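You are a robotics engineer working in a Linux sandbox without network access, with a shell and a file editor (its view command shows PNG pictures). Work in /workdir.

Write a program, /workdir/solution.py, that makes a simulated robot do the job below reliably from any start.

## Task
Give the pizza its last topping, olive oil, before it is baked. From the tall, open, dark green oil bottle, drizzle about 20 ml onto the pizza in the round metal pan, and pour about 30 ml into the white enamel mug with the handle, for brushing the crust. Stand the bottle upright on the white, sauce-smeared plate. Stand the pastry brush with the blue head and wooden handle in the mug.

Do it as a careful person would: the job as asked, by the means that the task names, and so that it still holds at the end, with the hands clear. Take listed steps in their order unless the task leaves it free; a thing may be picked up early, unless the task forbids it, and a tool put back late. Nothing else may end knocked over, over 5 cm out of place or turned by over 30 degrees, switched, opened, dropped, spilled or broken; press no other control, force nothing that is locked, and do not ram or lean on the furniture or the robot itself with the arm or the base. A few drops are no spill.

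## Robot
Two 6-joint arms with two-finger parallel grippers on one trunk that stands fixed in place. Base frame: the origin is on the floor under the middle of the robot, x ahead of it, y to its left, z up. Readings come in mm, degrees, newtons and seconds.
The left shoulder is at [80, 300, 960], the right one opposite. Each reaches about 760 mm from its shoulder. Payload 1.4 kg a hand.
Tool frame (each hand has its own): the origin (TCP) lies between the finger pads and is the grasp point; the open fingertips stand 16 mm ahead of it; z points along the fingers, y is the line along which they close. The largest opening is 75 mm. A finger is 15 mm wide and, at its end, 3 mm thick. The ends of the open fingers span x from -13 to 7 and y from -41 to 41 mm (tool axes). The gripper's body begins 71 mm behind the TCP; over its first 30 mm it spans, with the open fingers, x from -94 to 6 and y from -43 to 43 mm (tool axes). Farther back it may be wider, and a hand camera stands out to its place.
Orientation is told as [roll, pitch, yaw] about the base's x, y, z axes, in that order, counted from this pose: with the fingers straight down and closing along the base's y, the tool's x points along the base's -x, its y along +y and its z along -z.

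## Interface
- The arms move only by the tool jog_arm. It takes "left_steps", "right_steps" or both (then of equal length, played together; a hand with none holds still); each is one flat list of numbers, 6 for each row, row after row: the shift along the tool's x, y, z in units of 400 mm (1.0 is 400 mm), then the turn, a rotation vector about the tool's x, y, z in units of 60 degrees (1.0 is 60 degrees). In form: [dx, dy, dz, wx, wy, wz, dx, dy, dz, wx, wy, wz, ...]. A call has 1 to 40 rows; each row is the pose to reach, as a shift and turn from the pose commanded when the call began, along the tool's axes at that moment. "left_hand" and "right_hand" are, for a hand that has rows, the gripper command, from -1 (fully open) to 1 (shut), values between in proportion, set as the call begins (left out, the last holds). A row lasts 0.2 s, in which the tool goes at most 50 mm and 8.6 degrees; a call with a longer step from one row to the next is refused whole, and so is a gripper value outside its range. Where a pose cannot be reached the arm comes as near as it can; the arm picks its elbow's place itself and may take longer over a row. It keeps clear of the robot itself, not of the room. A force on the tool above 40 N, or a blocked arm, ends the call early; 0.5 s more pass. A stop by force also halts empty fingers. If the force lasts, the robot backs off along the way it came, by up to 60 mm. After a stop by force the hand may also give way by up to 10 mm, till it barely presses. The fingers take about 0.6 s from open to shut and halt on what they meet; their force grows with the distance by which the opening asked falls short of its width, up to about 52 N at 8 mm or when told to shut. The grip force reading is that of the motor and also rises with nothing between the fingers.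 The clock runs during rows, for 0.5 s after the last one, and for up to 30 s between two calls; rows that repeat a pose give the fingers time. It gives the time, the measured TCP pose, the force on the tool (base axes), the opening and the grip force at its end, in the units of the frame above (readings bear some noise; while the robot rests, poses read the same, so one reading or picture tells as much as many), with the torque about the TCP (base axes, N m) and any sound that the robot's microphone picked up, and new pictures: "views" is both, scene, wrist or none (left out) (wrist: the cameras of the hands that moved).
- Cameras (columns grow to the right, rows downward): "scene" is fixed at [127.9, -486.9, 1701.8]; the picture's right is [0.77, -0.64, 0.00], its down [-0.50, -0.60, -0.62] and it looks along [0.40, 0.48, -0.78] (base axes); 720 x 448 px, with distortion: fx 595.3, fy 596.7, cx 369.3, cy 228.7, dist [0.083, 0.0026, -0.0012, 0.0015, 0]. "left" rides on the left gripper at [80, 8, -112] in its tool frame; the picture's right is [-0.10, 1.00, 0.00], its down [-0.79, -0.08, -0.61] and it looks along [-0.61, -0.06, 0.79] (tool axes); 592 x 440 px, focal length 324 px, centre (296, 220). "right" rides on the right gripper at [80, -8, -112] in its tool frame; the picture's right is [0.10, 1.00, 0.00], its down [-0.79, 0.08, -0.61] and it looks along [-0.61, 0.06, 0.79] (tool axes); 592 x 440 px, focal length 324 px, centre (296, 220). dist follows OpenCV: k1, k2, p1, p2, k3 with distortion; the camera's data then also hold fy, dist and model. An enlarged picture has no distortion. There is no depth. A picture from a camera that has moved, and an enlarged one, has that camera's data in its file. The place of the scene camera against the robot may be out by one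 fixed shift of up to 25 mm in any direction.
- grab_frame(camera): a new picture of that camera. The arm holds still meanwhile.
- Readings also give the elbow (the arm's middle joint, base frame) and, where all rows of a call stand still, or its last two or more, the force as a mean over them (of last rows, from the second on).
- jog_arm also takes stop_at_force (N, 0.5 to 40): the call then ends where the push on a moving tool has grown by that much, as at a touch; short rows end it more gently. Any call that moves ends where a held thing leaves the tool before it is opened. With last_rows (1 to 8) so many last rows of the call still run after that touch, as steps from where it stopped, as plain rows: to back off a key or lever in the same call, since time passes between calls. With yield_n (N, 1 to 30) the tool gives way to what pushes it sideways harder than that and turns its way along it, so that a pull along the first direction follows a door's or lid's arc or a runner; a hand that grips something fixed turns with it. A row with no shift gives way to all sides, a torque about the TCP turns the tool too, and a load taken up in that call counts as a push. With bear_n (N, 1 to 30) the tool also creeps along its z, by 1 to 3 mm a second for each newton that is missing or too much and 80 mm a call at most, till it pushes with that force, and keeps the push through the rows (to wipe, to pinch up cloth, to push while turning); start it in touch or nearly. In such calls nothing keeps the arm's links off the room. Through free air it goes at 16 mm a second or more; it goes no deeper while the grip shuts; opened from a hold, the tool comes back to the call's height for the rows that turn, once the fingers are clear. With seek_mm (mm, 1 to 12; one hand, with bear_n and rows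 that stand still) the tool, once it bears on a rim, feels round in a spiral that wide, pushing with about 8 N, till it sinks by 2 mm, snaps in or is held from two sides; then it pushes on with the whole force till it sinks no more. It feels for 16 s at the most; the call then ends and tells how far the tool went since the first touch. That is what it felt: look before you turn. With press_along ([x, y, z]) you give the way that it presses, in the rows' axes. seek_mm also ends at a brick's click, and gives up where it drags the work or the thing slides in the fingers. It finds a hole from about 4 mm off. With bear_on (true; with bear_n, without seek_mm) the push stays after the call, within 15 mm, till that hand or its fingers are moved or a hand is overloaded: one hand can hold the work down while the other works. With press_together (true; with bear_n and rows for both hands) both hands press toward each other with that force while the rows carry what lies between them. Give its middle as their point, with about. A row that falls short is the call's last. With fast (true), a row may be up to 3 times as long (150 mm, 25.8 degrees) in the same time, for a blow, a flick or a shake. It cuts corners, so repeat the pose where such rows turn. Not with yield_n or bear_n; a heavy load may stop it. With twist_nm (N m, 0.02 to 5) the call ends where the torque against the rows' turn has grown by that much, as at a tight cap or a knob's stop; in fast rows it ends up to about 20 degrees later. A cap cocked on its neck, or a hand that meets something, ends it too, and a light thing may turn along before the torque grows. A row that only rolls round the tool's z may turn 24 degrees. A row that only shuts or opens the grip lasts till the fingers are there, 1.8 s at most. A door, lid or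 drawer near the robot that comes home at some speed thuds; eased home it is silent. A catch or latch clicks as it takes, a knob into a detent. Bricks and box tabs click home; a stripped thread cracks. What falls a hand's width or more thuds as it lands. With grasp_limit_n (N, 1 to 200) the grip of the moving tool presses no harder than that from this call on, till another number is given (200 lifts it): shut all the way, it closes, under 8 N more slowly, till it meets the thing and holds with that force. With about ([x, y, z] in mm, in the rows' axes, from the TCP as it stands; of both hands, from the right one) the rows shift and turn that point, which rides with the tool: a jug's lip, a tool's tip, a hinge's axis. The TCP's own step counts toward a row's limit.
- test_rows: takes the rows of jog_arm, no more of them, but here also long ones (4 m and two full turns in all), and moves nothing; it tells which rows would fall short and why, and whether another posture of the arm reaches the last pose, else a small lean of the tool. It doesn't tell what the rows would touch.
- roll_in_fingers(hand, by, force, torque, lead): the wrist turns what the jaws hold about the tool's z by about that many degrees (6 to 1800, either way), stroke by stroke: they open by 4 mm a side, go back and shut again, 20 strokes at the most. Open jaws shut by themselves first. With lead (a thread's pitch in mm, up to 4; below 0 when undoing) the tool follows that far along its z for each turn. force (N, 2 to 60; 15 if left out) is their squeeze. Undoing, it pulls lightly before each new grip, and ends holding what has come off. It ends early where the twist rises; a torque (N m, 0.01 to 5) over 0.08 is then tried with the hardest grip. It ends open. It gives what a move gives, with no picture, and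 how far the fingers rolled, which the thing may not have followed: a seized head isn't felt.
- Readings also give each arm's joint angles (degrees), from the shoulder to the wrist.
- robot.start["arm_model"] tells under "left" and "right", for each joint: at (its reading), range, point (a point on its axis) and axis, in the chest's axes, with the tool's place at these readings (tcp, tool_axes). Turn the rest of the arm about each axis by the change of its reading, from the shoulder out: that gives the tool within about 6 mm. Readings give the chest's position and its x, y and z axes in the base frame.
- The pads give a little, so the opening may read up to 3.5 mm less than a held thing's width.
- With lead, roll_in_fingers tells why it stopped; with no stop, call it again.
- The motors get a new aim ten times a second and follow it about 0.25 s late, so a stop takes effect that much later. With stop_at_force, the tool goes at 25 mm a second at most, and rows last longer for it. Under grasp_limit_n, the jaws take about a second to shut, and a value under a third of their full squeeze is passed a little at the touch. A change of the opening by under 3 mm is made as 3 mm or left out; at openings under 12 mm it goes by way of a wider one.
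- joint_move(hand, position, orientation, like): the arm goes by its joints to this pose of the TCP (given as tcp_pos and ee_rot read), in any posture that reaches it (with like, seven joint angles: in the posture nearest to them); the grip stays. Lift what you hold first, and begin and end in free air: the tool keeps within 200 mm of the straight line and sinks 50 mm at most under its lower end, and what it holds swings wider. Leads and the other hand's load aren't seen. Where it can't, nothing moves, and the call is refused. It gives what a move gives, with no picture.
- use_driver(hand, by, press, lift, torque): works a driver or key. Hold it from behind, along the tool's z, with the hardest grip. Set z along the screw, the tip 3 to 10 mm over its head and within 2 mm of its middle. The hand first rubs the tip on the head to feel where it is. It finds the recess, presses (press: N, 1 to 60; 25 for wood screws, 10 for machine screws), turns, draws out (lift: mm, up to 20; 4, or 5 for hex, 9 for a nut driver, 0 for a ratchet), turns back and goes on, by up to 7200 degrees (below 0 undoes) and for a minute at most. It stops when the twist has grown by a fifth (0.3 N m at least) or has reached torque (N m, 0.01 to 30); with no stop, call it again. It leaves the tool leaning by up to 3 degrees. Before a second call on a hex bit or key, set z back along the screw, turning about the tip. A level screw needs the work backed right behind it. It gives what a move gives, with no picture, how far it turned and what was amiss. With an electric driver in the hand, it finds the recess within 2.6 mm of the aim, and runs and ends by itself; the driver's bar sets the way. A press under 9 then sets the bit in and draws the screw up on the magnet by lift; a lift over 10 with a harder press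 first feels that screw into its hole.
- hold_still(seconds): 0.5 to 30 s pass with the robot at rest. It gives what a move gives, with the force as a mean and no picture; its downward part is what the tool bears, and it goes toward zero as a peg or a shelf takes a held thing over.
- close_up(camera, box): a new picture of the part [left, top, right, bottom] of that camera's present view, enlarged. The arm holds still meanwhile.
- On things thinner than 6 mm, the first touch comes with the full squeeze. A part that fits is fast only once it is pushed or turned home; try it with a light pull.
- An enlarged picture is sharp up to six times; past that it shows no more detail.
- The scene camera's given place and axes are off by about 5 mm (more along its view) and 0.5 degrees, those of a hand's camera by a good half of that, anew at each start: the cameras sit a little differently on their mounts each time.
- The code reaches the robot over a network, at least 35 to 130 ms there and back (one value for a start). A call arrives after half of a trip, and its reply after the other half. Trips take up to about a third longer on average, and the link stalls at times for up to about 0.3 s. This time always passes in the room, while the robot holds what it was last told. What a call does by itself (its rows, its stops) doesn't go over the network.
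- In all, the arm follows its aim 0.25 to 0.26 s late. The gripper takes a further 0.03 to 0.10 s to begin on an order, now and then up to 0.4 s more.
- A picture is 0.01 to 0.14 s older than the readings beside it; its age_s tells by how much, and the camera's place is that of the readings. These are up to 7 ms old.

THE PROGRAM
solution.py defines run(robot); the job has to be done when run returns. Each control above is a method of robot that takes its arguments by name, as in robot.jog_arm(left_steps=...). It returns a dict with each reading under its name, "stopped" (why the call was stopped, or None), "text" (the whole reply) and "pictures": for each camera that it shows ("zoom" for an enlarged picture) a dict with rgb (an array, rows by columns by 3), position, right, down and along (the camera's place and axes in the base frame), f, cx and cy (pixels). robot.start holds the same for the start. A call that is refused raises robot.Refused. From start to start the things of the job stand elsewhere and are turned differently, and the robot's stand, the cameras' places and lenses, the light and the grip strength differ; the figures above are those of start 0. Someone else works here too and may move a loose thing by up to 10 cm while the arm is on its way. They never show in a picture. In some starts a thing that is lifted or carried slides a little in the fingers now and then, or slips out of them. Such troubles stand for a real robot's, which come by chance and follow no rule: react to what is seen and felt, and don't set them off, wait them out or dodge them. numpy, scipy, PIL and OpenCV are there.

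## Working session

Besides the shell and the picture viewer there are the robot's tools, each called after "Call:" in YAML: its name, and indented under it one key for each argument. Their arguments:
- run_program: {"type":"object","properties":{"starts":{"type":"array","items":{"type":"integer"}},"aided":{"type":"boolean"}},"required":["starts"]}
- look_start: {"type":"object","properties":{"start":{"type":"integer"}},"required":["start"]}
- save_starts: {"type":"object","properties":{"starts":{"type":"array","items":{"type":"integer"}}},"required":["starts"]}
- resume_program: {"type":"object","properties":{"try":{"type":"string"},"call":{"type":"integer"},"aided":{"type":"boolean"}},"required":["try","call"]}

Start 0 reads:
clock: 0.0
left_tcp_pos: [304.6, 301.6, 1030.6]
left_ee_rot: [0.3, 0.4, -0.3]
left_ft_force: [-0.7, -0.1, -0.7]
left_ft_torque: [0.01, -0.01, -0.02]
left_finger_gap: 75.0
left_gripper_force: 0.1
left_joint angles: [-0.1, 4.9, 0.0, 88.0, 87.5, 90.3, -0.4]
left_elbow: [102.0, 299.9, 1223.3]
right_tcp_pos: [250.6, -472.2, 1029.9]
right_ee_rot: [-0.6, 0.0, -0.2]
right_ft_force: [-1.1, -0.3, 0.0]
right_ft_torque: [0.0, 0.01, -0.02]
right_finger_gap: 75.0
right_gripper_force: 0.0
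right_joint angles: [-36.0, 4.8, 0.0, 88.2, 86.7, 90.5, -35.8]
right_elbow: [94.0, -324.9, 1222.9]
chest position: [-0.2, 0.0, 959.9]
chest axes: [[1.0, 0.0, 0.0], [0.0, 1.0, 0.0], [0.0, 0.0, 1.0]]
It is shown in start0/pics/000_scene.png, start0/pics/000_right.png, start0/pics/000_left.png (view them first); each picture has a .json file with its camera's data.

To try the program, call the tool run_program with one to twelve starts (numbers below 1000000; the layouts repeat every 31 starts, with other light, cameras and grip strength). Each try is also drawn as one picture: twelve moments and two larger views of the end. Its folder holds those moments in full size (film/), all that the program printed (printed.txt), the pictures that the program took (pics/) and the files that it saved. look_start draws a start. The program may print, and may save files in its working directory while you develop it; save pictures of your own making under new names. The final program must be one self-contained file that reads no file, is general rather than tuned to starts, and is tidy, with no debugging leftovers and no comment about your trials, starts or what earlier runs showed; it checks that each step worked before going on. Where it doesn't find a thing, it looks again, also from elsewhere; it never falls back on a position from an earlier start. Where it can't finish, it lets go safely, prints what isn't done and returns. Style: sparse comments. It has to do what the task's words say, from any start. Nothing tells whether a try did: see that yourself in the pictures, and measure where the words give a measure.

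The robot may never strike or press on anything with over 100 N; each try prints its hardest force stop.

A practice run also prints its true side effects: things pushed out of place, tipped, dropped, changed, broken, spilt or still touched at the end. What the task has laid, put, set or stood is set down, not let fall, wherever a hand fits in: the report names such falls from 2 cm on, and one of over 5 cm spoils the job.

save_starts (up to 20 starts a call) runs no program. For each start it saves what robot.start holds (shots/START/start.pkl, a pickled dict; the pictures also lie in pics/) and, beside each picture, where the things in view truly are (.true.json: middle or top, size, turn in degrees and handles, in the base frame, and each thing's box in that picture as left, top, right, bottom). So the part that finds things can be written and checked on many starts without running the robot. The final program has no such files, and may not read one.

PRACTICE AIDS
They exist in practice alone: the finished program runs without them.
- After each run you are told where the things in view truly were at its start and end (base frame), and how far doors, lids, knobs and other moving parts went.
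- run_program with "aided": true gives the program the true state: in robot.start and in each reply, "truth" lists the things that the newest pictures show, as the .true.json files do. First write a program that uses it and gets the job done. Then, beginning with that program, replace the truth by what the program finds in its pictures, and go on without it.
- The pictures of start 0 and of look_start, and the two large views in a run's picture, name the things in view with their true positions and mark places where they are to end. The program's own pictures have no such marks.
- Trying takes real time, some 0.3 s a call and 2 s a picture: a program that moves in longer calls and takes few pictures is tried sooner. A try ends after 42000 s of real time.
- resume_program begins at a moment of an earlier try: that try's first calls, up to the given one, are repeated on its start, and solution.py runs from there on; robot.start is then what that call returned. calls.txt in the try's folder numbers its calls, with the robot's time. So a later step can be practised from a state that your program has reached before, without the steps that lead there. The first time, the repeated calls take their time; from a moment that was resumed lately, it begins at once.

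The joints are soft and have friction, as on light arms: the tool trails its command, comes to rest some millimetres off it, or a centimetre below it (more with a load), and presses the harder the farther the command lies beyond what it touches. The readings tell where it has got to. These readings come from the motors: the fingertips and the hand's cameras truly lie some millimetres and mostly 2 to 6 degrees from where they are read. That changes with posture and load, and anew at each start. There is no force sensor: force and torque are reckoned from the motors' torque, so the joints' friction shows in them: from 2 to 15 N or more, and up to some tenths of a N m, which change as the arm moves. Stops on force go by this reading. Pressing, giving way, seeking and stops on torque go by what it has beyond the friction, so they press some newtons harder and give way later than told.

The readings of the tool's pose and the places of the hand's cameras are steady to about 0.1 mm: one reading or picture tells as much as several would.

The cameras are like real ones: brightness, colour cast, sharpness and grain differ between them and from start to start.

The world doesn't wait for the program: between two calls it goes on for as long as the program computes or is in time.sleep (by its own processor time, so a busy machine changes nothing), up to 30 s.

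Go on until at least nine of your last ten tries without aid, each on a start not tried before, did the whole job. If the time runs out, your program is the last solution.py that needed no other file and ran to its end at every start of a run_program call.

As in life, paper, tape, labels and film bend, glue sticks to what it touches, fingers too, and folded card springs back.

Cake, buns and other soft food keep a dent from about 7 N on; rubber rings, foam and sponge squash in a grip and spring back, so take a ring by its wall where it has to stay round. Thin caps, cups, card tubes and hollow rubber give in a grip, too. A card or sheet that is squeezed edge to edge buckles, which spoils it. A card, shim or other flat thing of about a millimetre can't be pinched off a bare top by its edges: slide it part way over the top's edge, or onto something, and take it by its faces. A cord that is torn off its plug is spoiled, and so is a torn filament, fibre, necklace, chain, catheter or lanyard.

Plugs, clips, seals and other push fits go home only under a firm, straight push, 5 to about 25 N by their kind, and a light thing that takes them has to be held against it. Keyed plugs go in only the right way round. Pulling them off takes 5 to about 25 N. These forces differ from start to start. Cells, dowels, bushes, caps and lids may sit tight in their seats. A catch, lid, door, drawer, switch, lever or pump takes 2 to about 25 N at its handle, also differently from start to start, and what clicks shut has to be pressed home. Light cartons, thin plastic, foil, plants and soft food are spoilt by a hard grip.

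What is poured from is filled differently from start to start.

```bash
cd /workdir; ls -laR . | head -50; cat start0/pics/*.json; nproc; free -g; python3 -c "import cv2, scipy, numpy; print(cv2.__version__, scipy.__version__, numpy.__version__)"; pip list 2>/dev/null
```

```text
.:
total 16
drwxr-xr-x  4 agent agent 4096 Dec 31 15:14 .
drwxr-xr-x 22 root  root  4096 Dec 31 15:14 ..
drwxr-xr-x  2 agent agent 4096 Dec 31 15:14 pics
drwxr-xr-x  3 agent agent 4096 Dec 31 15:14 start0

./pics:
total 8
drwxr-xr-x 2 agent agent 4096 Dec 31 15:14 .
drwxr-xr-x 4 agent agent 4096 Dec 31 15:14 ..

./start0:
total 12
drwxr-xr-x 3 agent agent 4096 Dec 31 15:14 .
drwxr-xr-x 4 agent agent 4096 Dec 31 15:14 ..
drwxr-xr-x 2 agent agent 4096 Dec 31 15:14 pics

./start0/pics:
total 1272
drwxr-xr-x 2 agent agent   4096 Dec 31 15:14 .
drwxr-xr-x 3 agent agent   4096 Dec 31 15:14 ..
-rw-r--r-- 1 agent agent    196 Jan  1  1970 000_left.json
-rw-r--r-- 1 agent agent 485635 Jan  1  1970 000_left.png
-rw-r--r-- 1 agent agent    197 Jan  1  1970 000_right.json
-rw-r--r-- 1 agent agent 302044 Jan  1  1970 000_right.png
-rw-r--r-- 1 agent agent    273 Jan  1  1970 000_scene.json
-rw-r--r-- 1 agent agent 488900 Jan  1  1970 000_scene.png
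{"position": [224.4, 310.0, 1142.3], "right": [0.1034, 0.9946, 0.0067], "down": [0.7905, -0.0862, 0.6064], "along": [0.6038, -0.0574, -0.7951], "f": 324.4, "cx": 296.0, "cy": 220.0, "age_s": 0.09}{"position": [170.5, -479.6, 1142.0], "right": [-0.0931, 0.9956, -0.0083], "down": [0.7877, 0.0787, 0.611], "along": [0.6089, 0.0504, -0.7916], "f": 324.4, "cx": 296.0, "cy": 220.0, "age_s": 0.076}{"position": [127.9, -486.9, 1701.8], "right": [0.7687, -0.6397, 0.0], "down": [-0.5015, -0.6026, -0.6208], "along": [0.3971, 0.4772, -0.784], "f": 595.3, "cx": 369.3, "cy": 228.7, "fy": 596.7, "dist": [0.083, 0.0026, -0.0012, 0.0015, 0], "model": "radial", "age_s": 0.099}2
               total        used        free      shared  buff/cache   available
Mem:               3           0           3           0           0           3
Swap:              0           0           0
4.12.0 1.16.1 2.3.5
```

View /workdir/start0/pics/000_scene.png

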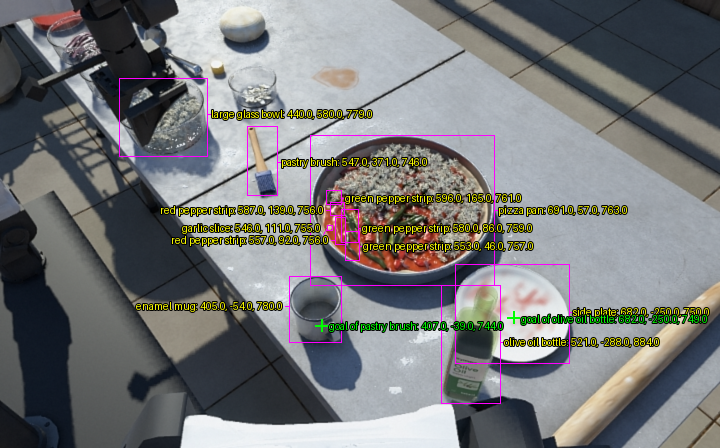

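View /workdir/start0/pics/000_right.png

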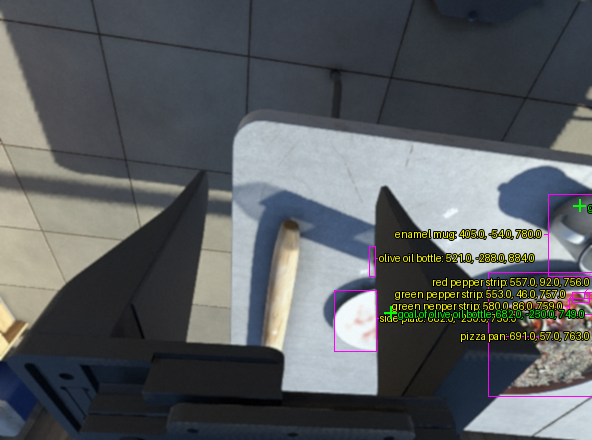

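View /workdir/start0/pics/000_left.png

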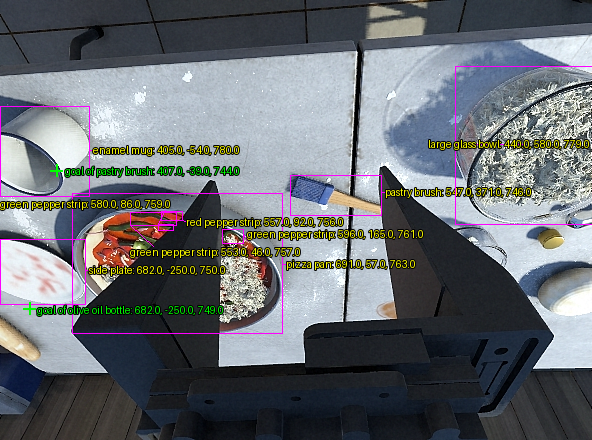

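Call:
save_starts:
  starts: [0,1,2,3,4,5,6,7,8,9,10,11,12,13,14,15,16,17,18,19]

```text
shots/0: start.pkl, pics/000_scene.true.json, pics/000_right.true.json, pics/000_left.true.json
shots/1: start.pkl, pics/000_scene.true.json, pics/000_right.true.json, pics/000_left.true.json
shots/2: start.pkl, pics/000_scene.true.json, pics/000_right.true.json, pics/000_left.true.json
shots/3: start.pkl, pics/000_scene.true.json, pics/000_right.true.json, pics/000_left.true.json
shots/4: start.pkl, pics/000_scene.true.json, pics/000_right.true.json, pics/000_left.true.json
shots/5: start.pkl, pics/000_scene.true.json, pics/000_right.true.json, pics/000_left.true.json
shots/6: start.pkl, pics/000_scene.true.json, pics/000_right.true.json, pics/000_left.true.json
shots/7: start.pkl, pics/000_scene.true.json, pics/000_right.true.json, pics/000_left.true.json
shots/8: start.pkl, pics/000_scene.true.json, pics/000_right.true.json, pics/000_left.true.json
shots/9: start.pkl, pics/000_scene.true.json, pics/000_right.true.json, pics/000_left.true.json
shots/10: start.pkl, pics/000_scene.true.json, pics/000_right.true.json, pics/000_left.true.json
shots/11: start.pkl, pics/000_scene.true.json, pics/000_right.true.json, pics/000_left.true.json
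shots/12: start.pkl, pics/000_scene.true.json, pics/000_right.true.json, pics/000_left.true.json
shots/13: start.pkl, pics/000_scene.true.json, pics/000_right.true.json, pics/000_left.true.json
shots/14: start.pkl, pics/000_scene.true.json, pics/000_right.true.json, pics/000_left.true.json
shots/15: start.pkl, pics/000_scene.true.json, pics/000_right.true.json, pics/000_left.true.json
shots/16: start.pkl, pics/000_scene.true.json, pics/000_right.true.json, pics/000_left.true.json
shots/17: start.pkl, pics/000_scene.true.json, pics/000_right.true.json, pics/000_left.true.json
shots/18: start.pkl, pics/000_scene.true.json, pics/000_right.true.json, pics/000_left.true.json
shots/19: start.pkl, pics/000_scene.true.json, pics/000_right.true.json, pics/000_left.true.json
```

```bash
cd /workdir; ls -R shots/0; cat shots/0/pics/000_scene.true.json; echo; python3 -c "
import pickle
s=pickle.load(open('shots/0/start.pkl','rb'))
for k,v in s.items():
    if k=='pictures':
        for c,p in v.items(): print(c,{a:(b if a!='rgb' else b.shape) for a,b in p.items()})
    else: print(k,repr(v))
"
```

```text
shots/0:
pics
start.pkl

shots/0/pics:
000_left.json
000_left.png
000_left.true.json
000_right.json
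000_right.png
000_right.true.json
000_scene.json
000_scene.png
000_scene.true.json
{"time_s": 0.0, "things": [{"name": "olive oil bottle", "centre": [521.0, -288.0, 884.0], "size": [62.0, 62.0, 288.0], "yaw": -53.0, "tilt": 0, "foot_top_z": [740.0, 1028.0], "box": [441, 285, 500, 403]}, {"name": "pizza pan", "centre": [691.0, 57.0, 763.0], "size": [362.0, 362.0, 46.0], "yaw": 90.0, "tilt": 0, "foot_top_z": [740.0, 786.0], "box": [310, 135, 494, 285]}, {"name": "enamel mug", "centre": [405.0, -54.0, 780.0], "size": [118.0, 86.0, 80.0], "yaw": -98.0, "tilt": 0, "foot_top_z": [740.0, 820.0], "handles": [[397.0, -110.0, 791.0]], "box": [289, 276, 341, 342]}, {"name": "side plate", "centre": [682.0, -250.0, 750.0], "size": [200.0, 197.0, 20.0], "yaw": -179.0, "tilt": 0, "foot_top_z": [740.0, 760.0], "box": [455, 264, 569, 363]}, {"name": "pastry brush", "centre": [547.0, 371.0, 746.0], "size": [206.0, 36.0, 11.0], "yaw": -113.0, "tilt": 0, "foot_top_z": [740.0, 751.0], "handles": [[562.0, 407.0, 745.0]], "box": [247, 126, 277, 195]}, {"name": "mug", "top": [407.0, -39.0, 744.0], "size": [57.0, 57.0], "yaw": -98.0}, {"name": "large glass bowl", "centre": [440.0, 580.0, 779.0], "size": [181.0, 179.0, 78.0], "yaw": 90.0, "tilt": 0, "foot_top_z": [740.0, 818.0], "box": [119, 78, 207, 156]}, {"name": "garlic slice", "centre": [546.0, 111.0, 755.0], "size": [17.0, 15.0, 2.0], "yaw": 90.0, "tilt": 0, "foot_top_z": [754.0, 756.0], "box": [327, 225, 332, 230]}, {"name": "green pepper strip", "centre": [596.0, 165.0, 761.0], "size": [35.0, 25.0, 15.0], "yaw": 90.0, "tilt": 3, "foot_top_z": [753.0, 769.0], "box": [326, 190, 341, 204]}, {"name": "red pepper strip", "centre": [587.0, 139.0, 756.0], "size": [23.0, 36.0, 4.0], "yaw": 90.0, "tilt": 0, "foot_top_z": [754.0, 758.0], "box": [330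, 202, 344, 215]}, {"name": "red pepper strip", "centre": [557.0, 92.0, 756.0], "size": [63.0, 39.0, 4.0], "yaw": 90.0, "tilt": 0, "foot_top_z": [754.0, 758.0], "box": [335, 217, 345, 244]}, {"name": "green pepper strip", "centre": [580.0, 86.0, 759.0], "size": [78.0, 33.0, 11.0], "yaw": 90.0, "tilt": 0, "foot_top_z": [754.0, 765.0], "box": [341, 209, 358, 242]}, {"name": "green pepper strip", "centre": [553.0, 46.0, 757.0], "size": [69.0, 32.0, 6.0], "yaw": 90.0, "tilt": 0, "foot_top_z": [754.0, 760.0], "box": [345, 231, 359, 260]}]}
stopped None
text 'clock: 0.0\nleft_tcp_pos: [304.6, 301.6, 1030.6]\nleft_ee_rot: [0.3, 0.4, -0.3]\nleft_ft_force: [-0.7, -0.1, -0.7]\nleft_ft_torque: [0.01, -0.01, -0.02]\nleft_finger_gap: 75.0\nleft_gripper_force: 0.1\nleft_joint angles: [-0.1, 4.9, 0.0, 88.0, 87.5, 90.3, -0.4]\nleft_elbow: [102.0, 299.9, 1223.3]\nright_tcp_pos: [250.6, -472.2, 1029.9]\nright_ee_rot: [-0.6, 0.0, -0.2]\nright_ft_force: [-1.1, -0.3, 0.0]\nright_ft_torque: [0.0, 0.01, -0.02]\nright_finger_gap: 75.0\nright_gripper_force: 0.0\nright_joint angles: [-36.0, 4.8, 0.0, 88.2, 86.7, 90.5, -35.8]\nright_elbow: [94.0, -324.9, 1222.9]\nchest position: [-0.2, 0.0, 959.9]\nchest axes: [[1.0, 0.0, 0.0], [0.0, 1.0, 0.0], [0.0, 0.0, 1.0]]'
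clock 0.0
left_tcp_pos [304.6, 301.6, 1030.6]
left_ee_rot [0.3, 0.4, -0.3]
left_ft_force [-0.7, -0.1, -0.7]
left_ft_torque [0.01, -0.01, -0.02]
left_finger_gap 75.0
left_gripper_force 0.1
left_joint angles [-0.1, 4.9, 0.0, 88.0, 87.5, 90.3, -0.4]
left_elbow [102.0, 299.9, 1223.3]
right_tcp_pos [250.6, -472.2, 1029.9]
right_ee_rot [-0.6, 0.0, -0.2]
right_ft_force [-1.1, -0.3, 0.0]
right_ft_torque [0.0, 0.01, -0.02]
right_finger_gap 75.0
right_gripper_force 0.0
right_joint angles [-36.0, 4.8, 0.0, 88.2, 86.7, 90.5, -35.8]
right_elbow [94.0, -324.9, 1222.9]
chest position [-0.2, 0.0, 959.9]
chest axes [[1.0, 0.0, 0.0], [0.0, 1.0, 0.0], [0.0, 0.0, 1.0]]
scene {'position': array([ 127.9, -486.9, 1701.8]), 'right': array([ 0.7687, -0.6397,  0.    ]), 'down': array([-0.5015, -0.6026, -0.6208]), 'along': array([ 0.3971,  0.4772, -0.784 ]), 'f': 595.3, 'cx': 369.3, 'cy': 228.7, 'fy': 596.7, 'dist': array([ 0.083 ,  0.0026, -0.0012,  0.0015,  0.    ]), 'model': 'radial', 'age_s': 0.099, 'rgb': (448, 720, 3)}
right {'position': array([ 170.5, -479.6, 1142. ]), 'right': array([-0.0931,  0.9956, -0.0083]), 'down': array([0.7877, 0.0787, 0.611 ]), 'along': array([ 0.6089,  0.0504, -0.7916]), 'f': 324.4, 'cx': 296.0, 'cy': 220.0, 'age_s': 0.076, 'rgb': (440, 592, 3)}
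left {'position': array([ 224.4,  310. , 1142.3]), 'right': array([0.1034, 0.9946, 0.0067]), 'down': array([ 0.7905, -0.0862,  0.6064]), 'along': array([ 0.6038, -0.0574, -0.7951]), 'f': 324.4, 'cx': 296.0, 'cy': 220.0, 'age_s': 0.09, 'rgb': (440, 592, 3)}
arm_model {'left': {'at': [-0.11, 4.85, 0.0, 88.04, 87.47, 90.32, -0.43], 'range': [[-148.0, 173.0], [-88.0, 118.0], [0.0, 0.0], [2.0, 175.0], [-88.0, 88.0], [2.0, 178.0], [-118.0, 118.0]], 'point': [[60.0, 300.0, -40.9], [80.0, 300.0, 0.0], [80.0, 300.0, 0.0], [102.3, 300.1, 263.1], [350.1, 300.5, 310.6], [389.1, 300.6, 236.4], [349.4, 300.8, 201.3]], 'axis': [[0.0, 0.0, -1.0], [-0.002, 1.0, 0.0], [0.0, 0.0, 0.0], [-0.002, 1.0, 0.0], [-0.002, 1.0, 0.0], [1.0, 0.002, -0.0064], [0.0064, -0.0056, 1.0]], 'slides': [False, False, False, False, False, False, False], 'tcp': [304.5, 301.7, 70.6], 'tool_axes': [[-1.0, 0.0055, 0.0064], [0.0055, 1.0, 0.0056], [-0.0064, 0.0056, -1.0]]}, 'right': {'at': [-36.05, 4.79, 0.0, 88.24, 86.66, 90.49, -35.81], 'range': [[-148.0, 173.0], [-88.0, 118.0], [0.0, 0.0], [2.0, 175.0], [-88.0, 88.0], [2.0, 178.0], [-118.0, 118.0]], 'point': [[60.0, -300.0, -40.9], [76.2, -311.7, 0.0], [76.2, -311.7, 0.0], [94.0, -324.7, 263.1], [294.4, -470.6, 310.0], [326.7, -494.1, 236.2], [294.7, -471.2, 200.7]], 'axis': [[0.0, 0.0, 1.0], [0.5884, 0.8085, 0.0], [0.0, 0.0, 0.0], [0.5884, 0.8085, 0.0], [0.5884, 0.8085, 0.0], [-0.8085, 0.5884, -0.0054], [-0.0007, -0.0102, -0.9999]], 'slides': [False, False, False, False, False, False, False], 'tcp': [250.6, -472.3, 69.8], 'tool_axes': [[-1.0, 0.0042, 0.0006], [0.0042, 0.9999, -0.0102], [-0.0007, -0.0102, -0.9999]]}}
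```

Call:
save_starts:
  starts: [20,21,22,23,24,25,26,27,28,29,30,31,32,33,34,35,36,37,38,39]

```text
shots/20: start.pkl, pics/000_scene.true.json, pics/000_right.true.json, pics/000_left.true.json
shots/21: start.pkl, pics/000_scene.true.json, pics/000_right.true.json, pics/000_left.true.json
shots/22: start.pkl, pics/000_scene.true.json, pics/000_right.true.json, pics/000_left.true.json
shots/23: start.pkl, pics/000_scene.true.json, pics/000_right.true.json, pics/000_left.true.json
shots/24: start.pkl, pics/000_scene.true.json, pics/000_right.true.json, pics/000_left.true.json
shots/25: start.pkl, pics/000_scene.true.json, pics/000_right.true.json, pics/000_left.true.json
shots/26: start.pkl, pics/000_scene.true.json, pics/000_right.true.json, pics/000_left.true.json
shots/27: start.pkl, pics/000_scene.true.json, pics/000_right.true.json, pics/000_left.true.json
shots/28: start.pkl, pics/000_scene.true.json, pics/000_right.true.json, pics/000_left.true.json
shots/29: start.pkl, pics/000_scene.true.json, pics/000_right.true.json, pics/000_left.true.json
shots/30: start.pkl, pics/000_scene.true.json, pics/000_right.true.json, pics/000_left.true.json
shots/31: start.pkl, pics/000_scene.true.json, pics/000_right.true.json, pics/000_left.true.json
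shots/32: start.pkl, pics/000_scene.true.json, pics/000_right.true.json, pics/000_left.true.json
shots/33: start.pkl, pics/000_scene.true.json, pics/000_right.true.json, pics/000_left.true.json
shots/34: start.pkl, pics/000_scene.true.json, pics/000_right.true.json, pics/000_left.true.json
shots/35: start.pkl, pics/000_scene.true.json, pics/000_right.true.json, pics/000_left.true.json
shots/36: start.pkl, pics/000_scene.true.json, pics/000_right.true.json, pics/000_left.true.json
shots/37: start.pkl, pics/000_scene.true.json, pics/000_right.true.json, pics/000_left.true.json
shots/38: start.pkl, pics/000_scene.true.json, pics/000_right.true.json, pics/000_left.true.json
shots/39: start.pkl, pics/000_scene.true.json, pics/000_right.true.json, pics/000_left.true.json
```

```bash
cd /workdir; cat > /workdir/lst.py <<'E'
import json,pickle,sys,os
import numpy as np
np.set_printoptions(precision=2,suppress=True)
for i in sorted(int(d) for d in os.listdir('shots')):
    th={}
    for c in ('left','right','scene'):
        for t in json.load(open(f'shots/{i}/pics/000_{c}.true.json'))['things']:
            th[t['name']]=t
    s=pickle.load(open(f'shots/{i}/start.pkl','rb'))
    def f(n):
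        t=th.get(n)
        if not t: return n[:5]+' --'
        return f"{[int(v) for v in t['centre']]}{[int(v) for v in t['size']]} y{t['yaw']:.0f}"
    print(i,'B',f('olive oil bottle'),'| P',f('pizza pan'),'| M',f('enamel mug'),'| Pl',f('side plate'),'| Br',f('pastry brush'), '| cam',s['scene']['position'], s['left_tcp_pos'], s['right_tcp_pos'], s['chest position'])
E
python3 lst.py
```

```text
Traceback (most recent call last):
  File "/workdir/lst.py", line 14, in <module>
    print(i,'B',f('olive oil bottle'),'| P',f('pizza pan'),'| M',f('enamel mug'),'| Pl',f('side plate'),'| Br',f('pastry brush'), '| cam',s['scene']['position'], s['left_tcp_pos'], s['right_tcp_pos'], s['chest position'])
                                                                                                                                          ~^^^^^^^^^
KeyError: 'scene'
```

```bash
cd /workdir; sed -i "s/s\['scene'\]/s['pictures']['scene']/" lst.py; python3 lst.py
```

```text
0 B [521, -288, 884][62, 62, 288] y-53 | P [691, 57, 763][362, 362, 46] y90 | M [405, -54, 780][118, 86, 80] y-98 | Pl [682, -250, 750][200, 197, 20] y-179 | Br [547, 371, 746][206, 36, 11] y-113 | cam [ 127.9 -486.9 1701.8] [304.6, 301.6, 1030.6] [250.6, -472.2, 1029.9] [-0.2, 0.0, 959.9]
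1 B [457, -52, 884][62, 62, 288] y106 | P [741, 107, 763][362, 362, 46] y90 | M [470, 81, 780][118, 86, 80] y-162 | Pl [710, -215, 750][200, 197, 20] y98 | Br [607, 471, 746][206, 36, 11] y161 | cam [1283.8  189.  1580.1] [316.6, 232.8, 1030.9] [399.0, -302.6, 884.7] [0.1, 0.1, 960.0]
2 B [477, -150, 884][62, 62, 288] y15 | P [691, 107, 763][362, 362, 46] y90 | M [432, 17, 780][118, 86, 80] y80 | Pl [808, -238, 750][200, 197, 20] y-99 | Br [509, 426, 746][206, 36, 11] y60 | cam [ 142.1  692.9 1580.5] [253.7, 101.9, 1031.1] [270.2, -452.8, 1028.5] [-0.0, -0.1, 960.1]
3 B [436, -146, 884][62, 62, 288] y-81 | P [691, 57, 763][362, 362, 46] y90 | M [406, 132, 780][118, 86, 80] y-35 | Pl [678, -279, 750][200, 197, 20] y176 | Br [642, 408, 746][206, 36, 11] y-8 | cam [  11.1 -773.7 1124.3] [278.6, 182.1, 1031.2] [277.4, -442.2, 1028.3] [0.0, 0.1, 960.1]
4 B [435, -247, 884][62, 62, 288] y-53 | P [691, 57, 763][362, 362, 46] y90 | M [387, -24, 780][118, 86, 80] y146 | Pl [654, -317, 750][200, 197, 20] y-4 | Br [566, 395, 746][206, 36, 11] y150 | cam [ -69.2 -691.6 1291.2] [305.4, 299.9, 1028.9] [252.0, -472.1, 1028.0] [-0.2, 0.0, 960.0]
5 B [448, -247, 884][62, 62, 288] y-178 | P [741, 7, 763][362, 362, 46] y90 | M [420, 82, 780][118, 86, 80] y92 | Pl [733, -322, 750][200, 197, 20] y-24 | Br [591, 334, 746][206, 36, 11] y-132 | cam [1123.9 -311.6 1713. ] [242.8, 121.7, 1032.1] [257.4, -468.2, 1028.5] [0.0, -0.0, 960.0]
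6 B [521, -189, 884][62, 62, 288] y-41 | P [691, 57, 763][362, 362, 46] y90 | M [383, -51, 780][118, 86, 80] y178 | Pl [683, -321, 750][200, 197, 20] y0 | Br [612, 368, 746][206, 36, 11] y179 | cam [ 410.1 -776.6 1525.3] [255.3, 99.0, 1030.3] [253.3, -475.5, 1028.8] [0.0, 0.1, 960.0]
7 B [482, -229, 884][62, 62, 288] y107 | P [691, 57, 763][362, 362, 46] y90 | M [380, 41, 780][118, 86, 80] y117 | Pl [648, -264, 750][200, 197, 20] y-177 | Br [630, 351, 746][206, 36, 11] y164 | cam [1216.2 -299.7 1468.5] [296.0, 157.2, 1030.4] [261.4, -463.4, 1028.7] [-0.0, -0.0, 959.9]
8 B [476, -310, 884][62, 62, 288] y-122 | P [741, 57, 763][362, 362, 46] y90 | M [424, 147, 780][118, 86, 80] y-176 | Pl [835, -283, 750][200, 197, 20] y59 | Br [527, 341, 746][206, 36, 11] y-154 | cam [-130.1  627.1 1910.5] [296.3, 153.7, 1030.4] [266.4, -456.3, 1028.6] [-0.1, 0.0, 960.0]
9 B [385, -208, 884][62, 62, 288] y157 | P [641, 57, 763][362, 362, 46] y90 | M [375, 62, 780][118, 86, 80] y-17 | Pl [613, -258, 750][200, 197, 20] y-95 | Br [541, 353, 746][206, 36, 11] y170 | cam [ 858.7  579.6 1559.9] [257.2, 94.7, 1030.5] [496.0, -301.0, 872.8] [-0.1, 0.0, 960.2]
10 B [435, -207, 884][62, 62, 288] y-127 | P [641, 107, 763][362, 362, 46] y90 | M [377, 12, 780][118, 86, 80] y170 | Pl [638, -228, 750][200, 197, 20] y-147 | Br [558, 400, 746][206, 36, 11] y119 | cam [ 372.5  901.2 1907.7] [250.0, 109.5, 1031.0] [268.1, -455.7, 1030.4] [0.0, 0.0, 959.9]
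11 B [531, -195, 884][62, 62, 288] y-7 | P [691, 107, 763][362, 362, 46] y90 | M [378, -3, 780][118, 86, 80] y-164 | Pl [703, -254, 750][200, 197, 20] y-1 | Br [552, 435, 746][206, 36, 11] y-154 | cam [1296.   118.1 1485.2] [295.6, 155.1, 1030.6] [267.3, -457.4, 1029.4] [0.0, 0.1, 959.9]
12 B [419, -288, 884][62, 62, 288] y57 | P [691, 57, 763][362, 362, 46] y90 | M [386, -79, 780][118, 86, 80] y16 | Pl [751, -273, 750][200, 197, 20] y120 | Br [452, 310, 746][206, 36, 11] y-84 | cam [1144.   381.2 1584.4] [306.1, 302.2, 1030.0] [238.6, -483.9, 1031.0] [-0.1, -0.0, 960.1]
13 B [525, -235, 884][62, 62, 288] y-158 | P [741, 57, 763][362, 362, 46] y90 | M [472, -121, 780][118, 86, 80] y-88 | Pl [803, -296, 750][200, 197, 20] y-159 | Br [532, 318, 746][206, 36, 11] y17 | cam [ 529.   710.9 1610. ] [302.9, 301.0, 1030.3] [324.6, -224.8, 1030.2] [0.1, 0.2, 960.0]
14 B [510, -302, 884][62, 62, 288] y117 | P [691, 57, 763][362, 362, 46] y90 | M [397, -76, 780][118, 86, 80] y-78 | Pl [718, -299, 750][200, 197, 20] y-94 | Br [600, 333, 746][206, 36, 11] y30 | cam [1147.3  115.  1632.1] [253.2, 106.0, 1031.1] [246.7, -482.9, 1030.2] [-0.0, -0.1, 959.9]
15 B [406, -229, 884][62, 62, 288] y76 | P [641, 107, 763][362, 362, 46] y90 | M [351, 134, 780][118, 86, 80] y-108 | Pl [698, -234, 750][200, 197, 20] y-124 | Br [549, 409, 746][206, 36, 11] y99 | cam [ 376.9  835.1 1638.3] [246.9, 118.6, 1030.7] [497.6, -298.6, 873.9] [0.0, -0.1, 960.0]
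16 B [484, -151, 884][62, 62, 288] y12 | P [741, 57, 763][362, 362, 46] y90 | M [453, 97, 780][118, 86, 80] y127 | Pl [728, -279, 750][200, 197, 20] y-113 | Br [675, 380, 746][206, 36, 11] y-164 | cam [ 498.8  736.6 1590.1] [250.2, 103.1, 1030.1] [397.0, -298.4, 884.7] [-0.2, -0.1, 960.2]
17 B [523, -250, 884][62, 62, 288] y84 | P [691, 57, 763][362, 362, 46] y90 | M [402, -27, 780][118, 86, 80] y55 | Pl [741, -276, 750][200, 197, 20] y-149 | Br [621, 338, 746][206, 36, 11] y-149 | cam [ 748.2  624.3 1641.2] [305.5, 300.7, 1032.1] [248.7, -474.2, 1031.6] [-0.1, -0.0, 960.0]
18 B [410, -369, 884][62, 62, 288] y-145 | P [691, 7, 763][362, 362, 46] y90 | M [398, -27, 780][118, 86, 80] y24 | Pl [766, -354, 750][200, 197, 20] y164 | Br [556, 324, 746][206, 36, 11] y90 | cam [ 566.9  576.4 1804.1] [305.9, 300.3, 1030.3] [241.1, -491.4, 1029.0] [0.0, -0.1, 960.0]
19 B [489, -184, 884][62, 62, 288] y-11 | P [691, 57, 763][362, 362, 46] y90 | M [380, 61, 780][118, 86, 80] y-119 | Pl [663, -269, 750][200, 197, 20] y103 | Br [602, 355, 746][206, 36, 11] y-165 | cam [ 898.9 -607.9 1549.1] [290.8, 165.8, 1031.4] [264.6, -453.9, 1031.4] [-0.0, -0.1, 960.0]
20 B [402, -282, 884][62, 62, 288] y74 | P [691, 57, 763][362, 362, 46] y90 | M [403, 117, 780][118, 86, 80] y16 | Pl [686, -261, 750][200, 197, 20] y0 | Br [487, 338, 746][206, 36, 11] y28 | cam [ 819.   921.9 1738.8] [251.7, 103.3, 1031.3] [265.1, -456.0, 1029.0] [-0.0, -0.2, 960.0]
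21 B [428, -235, 884][62, 62, 288] y146 | P [691, 57, 763][362, 362, 46] y90 | M [381, 115, 780][118, 86, 80] y14 | Pl [760, -271, 750][200, 197, 20] y-170 | Br [456, 339, 746][206, 36, 11] y-43 | cam [1236.5 -387.9 1491.4] [291.2, 159.9, 1031.4] [267.8, -454.9, 1028.8] [-0.0, 0.0, 959.9]
22 B [474, -363, 884][62, 62, 288] y19 | P [641, 7, 763][362, 362, 46] y90 | M [361, -48, 780][118, 86, 80] y164 | Pl [683, -324, 750][200, 197, 20] y-67 | Br [396, 299, 746][206, 36, 11] y107 | cam [1301.3  155.3 1463.7] [305.8, 300.4, 1033.1] [234.9, -492.8, 1032.5] [-0.0, -0.1, 959.9]
23 B [446, -203, 884][62, 62, 288] y-104 | P [741, 107, 763][362, 362, 46] y90 | M [451, 114, 780][118, 86, 80] y-166 | Pl [807, -221, 750][200, 197, 20] y-171 | Br [492, 381, 746][206, 36, 11] y166 | cam [ -78.1 1152.7 1330.1] [283.9, 176.8, 1030.9] [399.0, -299.3, 885.7] [-0.1, -0.1, 960.0]
24 B [308, -178, 884][62, 62, 288] y102 | P [641, 107, 763][362, 362, 46] y90 | M [338, 185, 780][118, 86, 80] y63 | Pl [553, -238, 750][200, 197, 20] y161 | Br [505, 421, 746][206, 36, 11] y78 | cam [1010.2  105.9 1734.1] [277.9, 183.2, 1031.9] [397.7, -303.1, 884.4] [-0.0, 0.0, 960.0]
25 B [396, -160, 884][62, 62, 288] y159 | P [691, 107, 763][362, 362, 46] y90 | M [448, 81, 780][118, 86, 80] y85 | Pl [698, -244, 750][200, 197, 20] y113 | Br [550, 418, 746][206, 36, 11] y170 | cam [1393.3 -689.4 1620.3] [290.9, 165.3, 1031.7] [274.8, -446.6, 1028.8] [-0.1, -0.1, 960.0]
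26 B [507, 62, 884][62, 62, 288] y116 | P [449, 458, 763][362, 362, 46] y135 | M [382, 118, 780][118, 86, 80] y-62 | Pl [727, 245, 750][200, 197, 20] y64 | Br [258, 585, 746][206, 36, 11] y-129 | cam [ 405.7 1032.9 1497.8] [237.3, 366.3, 1030.4] [398.3, -302.5, 885.0] [0.0, -0.1, 960.0]
27 B [539, -331, 884][62, 62, 288] y-16 | P [641, 7, 763][362, 362, 46] y90 | M [345, -31, 780][118, 86, 80] y-148 | Pl [750, -348, 750][200, 197, 20] y-22 | Br [640, 267, 746][206, 36, 11] y19 | cam [1293.7  229.7 1477.6] [306.2, 302.5, 1030.8] [239.5, -488.2, 1029.9] [-0.2, -0.2, 960.1]
28 B [456, -36, 884][62, 62, 288] y-2 | P [691, 107, 763][362, 362, 46] y90 | M [388, 128, 780][118, 86, 80] y5 | Pl [740, -238, 750][200, 197, 20] y61 | Br [542, 383, 746][206, 36, 11] y172 | cam [ 767.8  792.9 1535. ] [279.2, 184.0, 1031.3] [397.6, -300.8, 884.6] [0.1, 0.1, 960.2]
29 B [365, -254, 884][62, 62, 288] y-7 | P [641, 57, 763][362, 362, 46] y90 | M [360, -64, 780][118, 86, 80] y70 | Pl [698, -265, 750][200, 197, 20] y13 | Br [481, 371, 746][206, 36, 11] y103 | cam [ 612.7 -688.3 1639.3] [305.8, 300.6, 1031.5] [247.6, -476.1, 1030.7] [-0.1, -0.1, 960.1]
30 B [479, -221, 884][62, 62, 288] y-8 | P [741, 57, 763][362, 362, 46] y90 | M [448, 40, 780][118, 86, 80] y-162 | Pl [776, -297, 750][200, 197, 20] y-76 | Br [566, 359, 746][206, 36, 11] y-40 | cam [ 635.4 -622.4 1725.3] [256.4, 95.7, 1029.5] [306.6, -297.6, 884.4] [0.1, -0.1, 960.0]
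31 B [521, -288, 884][62, 62, 288] y-53 | P [691, 57, 763][362, 362, 46] y90 | M [405, -54, 780][118, 86, 80] y-98 | Pl [682, -250, 750][200, 197, 20] y-179 | Br [547, 371, 746][206, 36, 11] y-113 | cam [ 328.9 -696.8 1606.4] [249.4, 107.9, 1031.8] [251.0, -472.5, 1029.9] [0.3, -0.0, 960.0]
32 B [457, -52, 884][62, 62, 288] y106 | P [741, 107, 763][362, 362, 46] y90 | M [470, 81, 780][118, 86, 80] y-162 | Pl [710, -215, 750][200, 197, 20] y98 | Br [607, 471, 746][206, 36, 11] y161 | cam [1160.9  269.1 1684. ] [281.4, 175.8, 1031.3] [260.7, -89.3, 1029.7] [-0.1, 0.0, 960.1]
33 B [477, -150, 884][62, 62, 288] y15 | P [691, 107, 763][362, 362, 46] y90 | M [432, 17, 780][118, 86, 80] y80 | Pl [808, -238, 750][200, 197, 20] y-99 | Br [509, 426, 746][206, 36, 11] y60 | cam [1396.   400.3 1450.2] [249.4, 108.9, 1031.3] [397.4, -303.3, 884.5] [-0.1, -0.0, 959.9]
34 B [436, -146, 884][62, 62, 288] y-81 | P [691, 57, 763][362, 362, 46] y90 | M [406, 132, 780][118, 86, 80] y-35 | Pl [678, -279, 750][200, 197, 20] y176 | Br [642, 408, 746][206, 36, 11] y-8 | cam [ -47.9 -708.7 1205.3] [280.0, 180.1, 1031.2] [397.2, -297.8, 884.5] [-0.0, 0.1, 960.0]
35 B [435, -247, 884][62, 62, 288] y-53 | P [691, 57, 763][362, 362, 46] y90 | M [387, -24, 780][118, 86, 80] y146 | Pl [654, -317, 750][200, 197, 20] y-4 | Br [566, 395, 746][206, 36, 11] y150 | cam [  327.4 -1281.7  1190.6] [251.1, 108.6, 1031.2] [254.0, -475.5, 1029.5] [-0.1, 0.1, 960.1]
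36 B [448, -247, 884][62, 62, 288] y-178 | P [741, 7, 763][362, 362, 46] y90 | M [419, 82, 780][118, 86, 80] y92 | Pl [733, -322, 750][200, 197, 20] y-24 | Br [591, 334, 746][206, 36, 11] y-132 | cam [1027.   672.4 1484.5] [303.5, 302.8, 1029.7] [261.4, -473.2, 1028.5] [0.0, -0.1, 960.0]
37 B [521, -189, 884][62, 62, 288] y-41 | P [691, 57, 763][362, 362, 46] y90 | M [383, -50, 780][118, 86, 80] y178 | Pl [683, -321, 750][200, 197, 20] y0 | Br [612, 368, 746][206, 36, 11] y179 | cam [  46.8 -446.8 1656.8] [254.1, 99.2, 1030.7] [251.6, -472.1, 1029.6] [0.1, -0.1, 960.0]
38 B [482, -229, 884][62, 62, 288] y107 | P [691, 57, 763][362, 362, 46] y90 | M [380, 41, 780][118, 86, 80] y117 | Pl [648, -264, 750][200, 197, 20] y-177 | Br [630, 351, 746][206, 36, 11] y164 | cam [1143.7 -206.9 1577.9] [397.2, 300.4, 885.8] [308.1, -297.8, 884.7] [0.0, -0.1, 960.0]
39 B [476, -310, 884][62, 62, 288] y-122 | P [741, 57, 763][362, 362, 46] y90 | M [424, 147, 780][118, 86, 80] y-176 | Pl [835, -283, 750][200, 197, 20] y59 | Br [527, 341, 746][206, 36, 11] y-154 | cam [ 226.5  628.4 2044.3] [250.1, 107.8, 1031.9] [336.3, -524.7, 885.6] [0.0, 0.1, 959.8]
```

```bash
cd /workdir; mkdir -p v; cat > mont.py <<'E'
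import cv2,numpy as np,pickle,sys
def mont(ims,cols,scale=1.0):
    ims=[cv2.resize(i,None,fx=scale,fy=scale,interpolation=cv2.INTER_AREA) if scale!=1 else i for i in ims]
    h=max(i.shape[0] for i in ims);w=max(i.shape[1] for i in ims)
    rows=(len(ims)+cols-1)//cols
    out=np.zeros((rows*h,cols*w,3),np.uint8)
    for k,i in enumerate(ims):
        if i.ndim==2: i=cv2.cvtColor(i,cv2.COLOR_GRAY2BGR)
        r,c=divmod(k,cols); out[r*h:r*h+i.shape[0],c*w:c*w+i.shape[1]]=i
    return out
if __name__=='__main__':
    cam=sys.argv[1]; ids=[int(a) for a in sys.argv[3:]]
    ims=[]
    for i in ids:
        s=pickle.load(open(f'shots/{i}/start.pkl','rb'))
        im=np.ascontiguousarray(s['pictures'][cam]['rgb'][:,:,::-1])
        cv2.putText(im,str(i),(5,25),0,0.8,(0,255,255),2)
        ims.append(im)
    cv2.imwrite(sys.argv[2],mont(ims,3 if len(ims)>4 else 2))
E
python3 mont.py scene v/m0.png 0 1 2 3 4 5 6 7 8; python3 mont.py scene v/m1.png 9 10 11 12 13 14 15 16 17;  python3 mont.py scene v/m2.png 18 19 20 21 22 23 24 25 26; python3 mont.py scene v/m3.png 27 28 29 30 31 32 33 34 35
```

```text
(no output)
```

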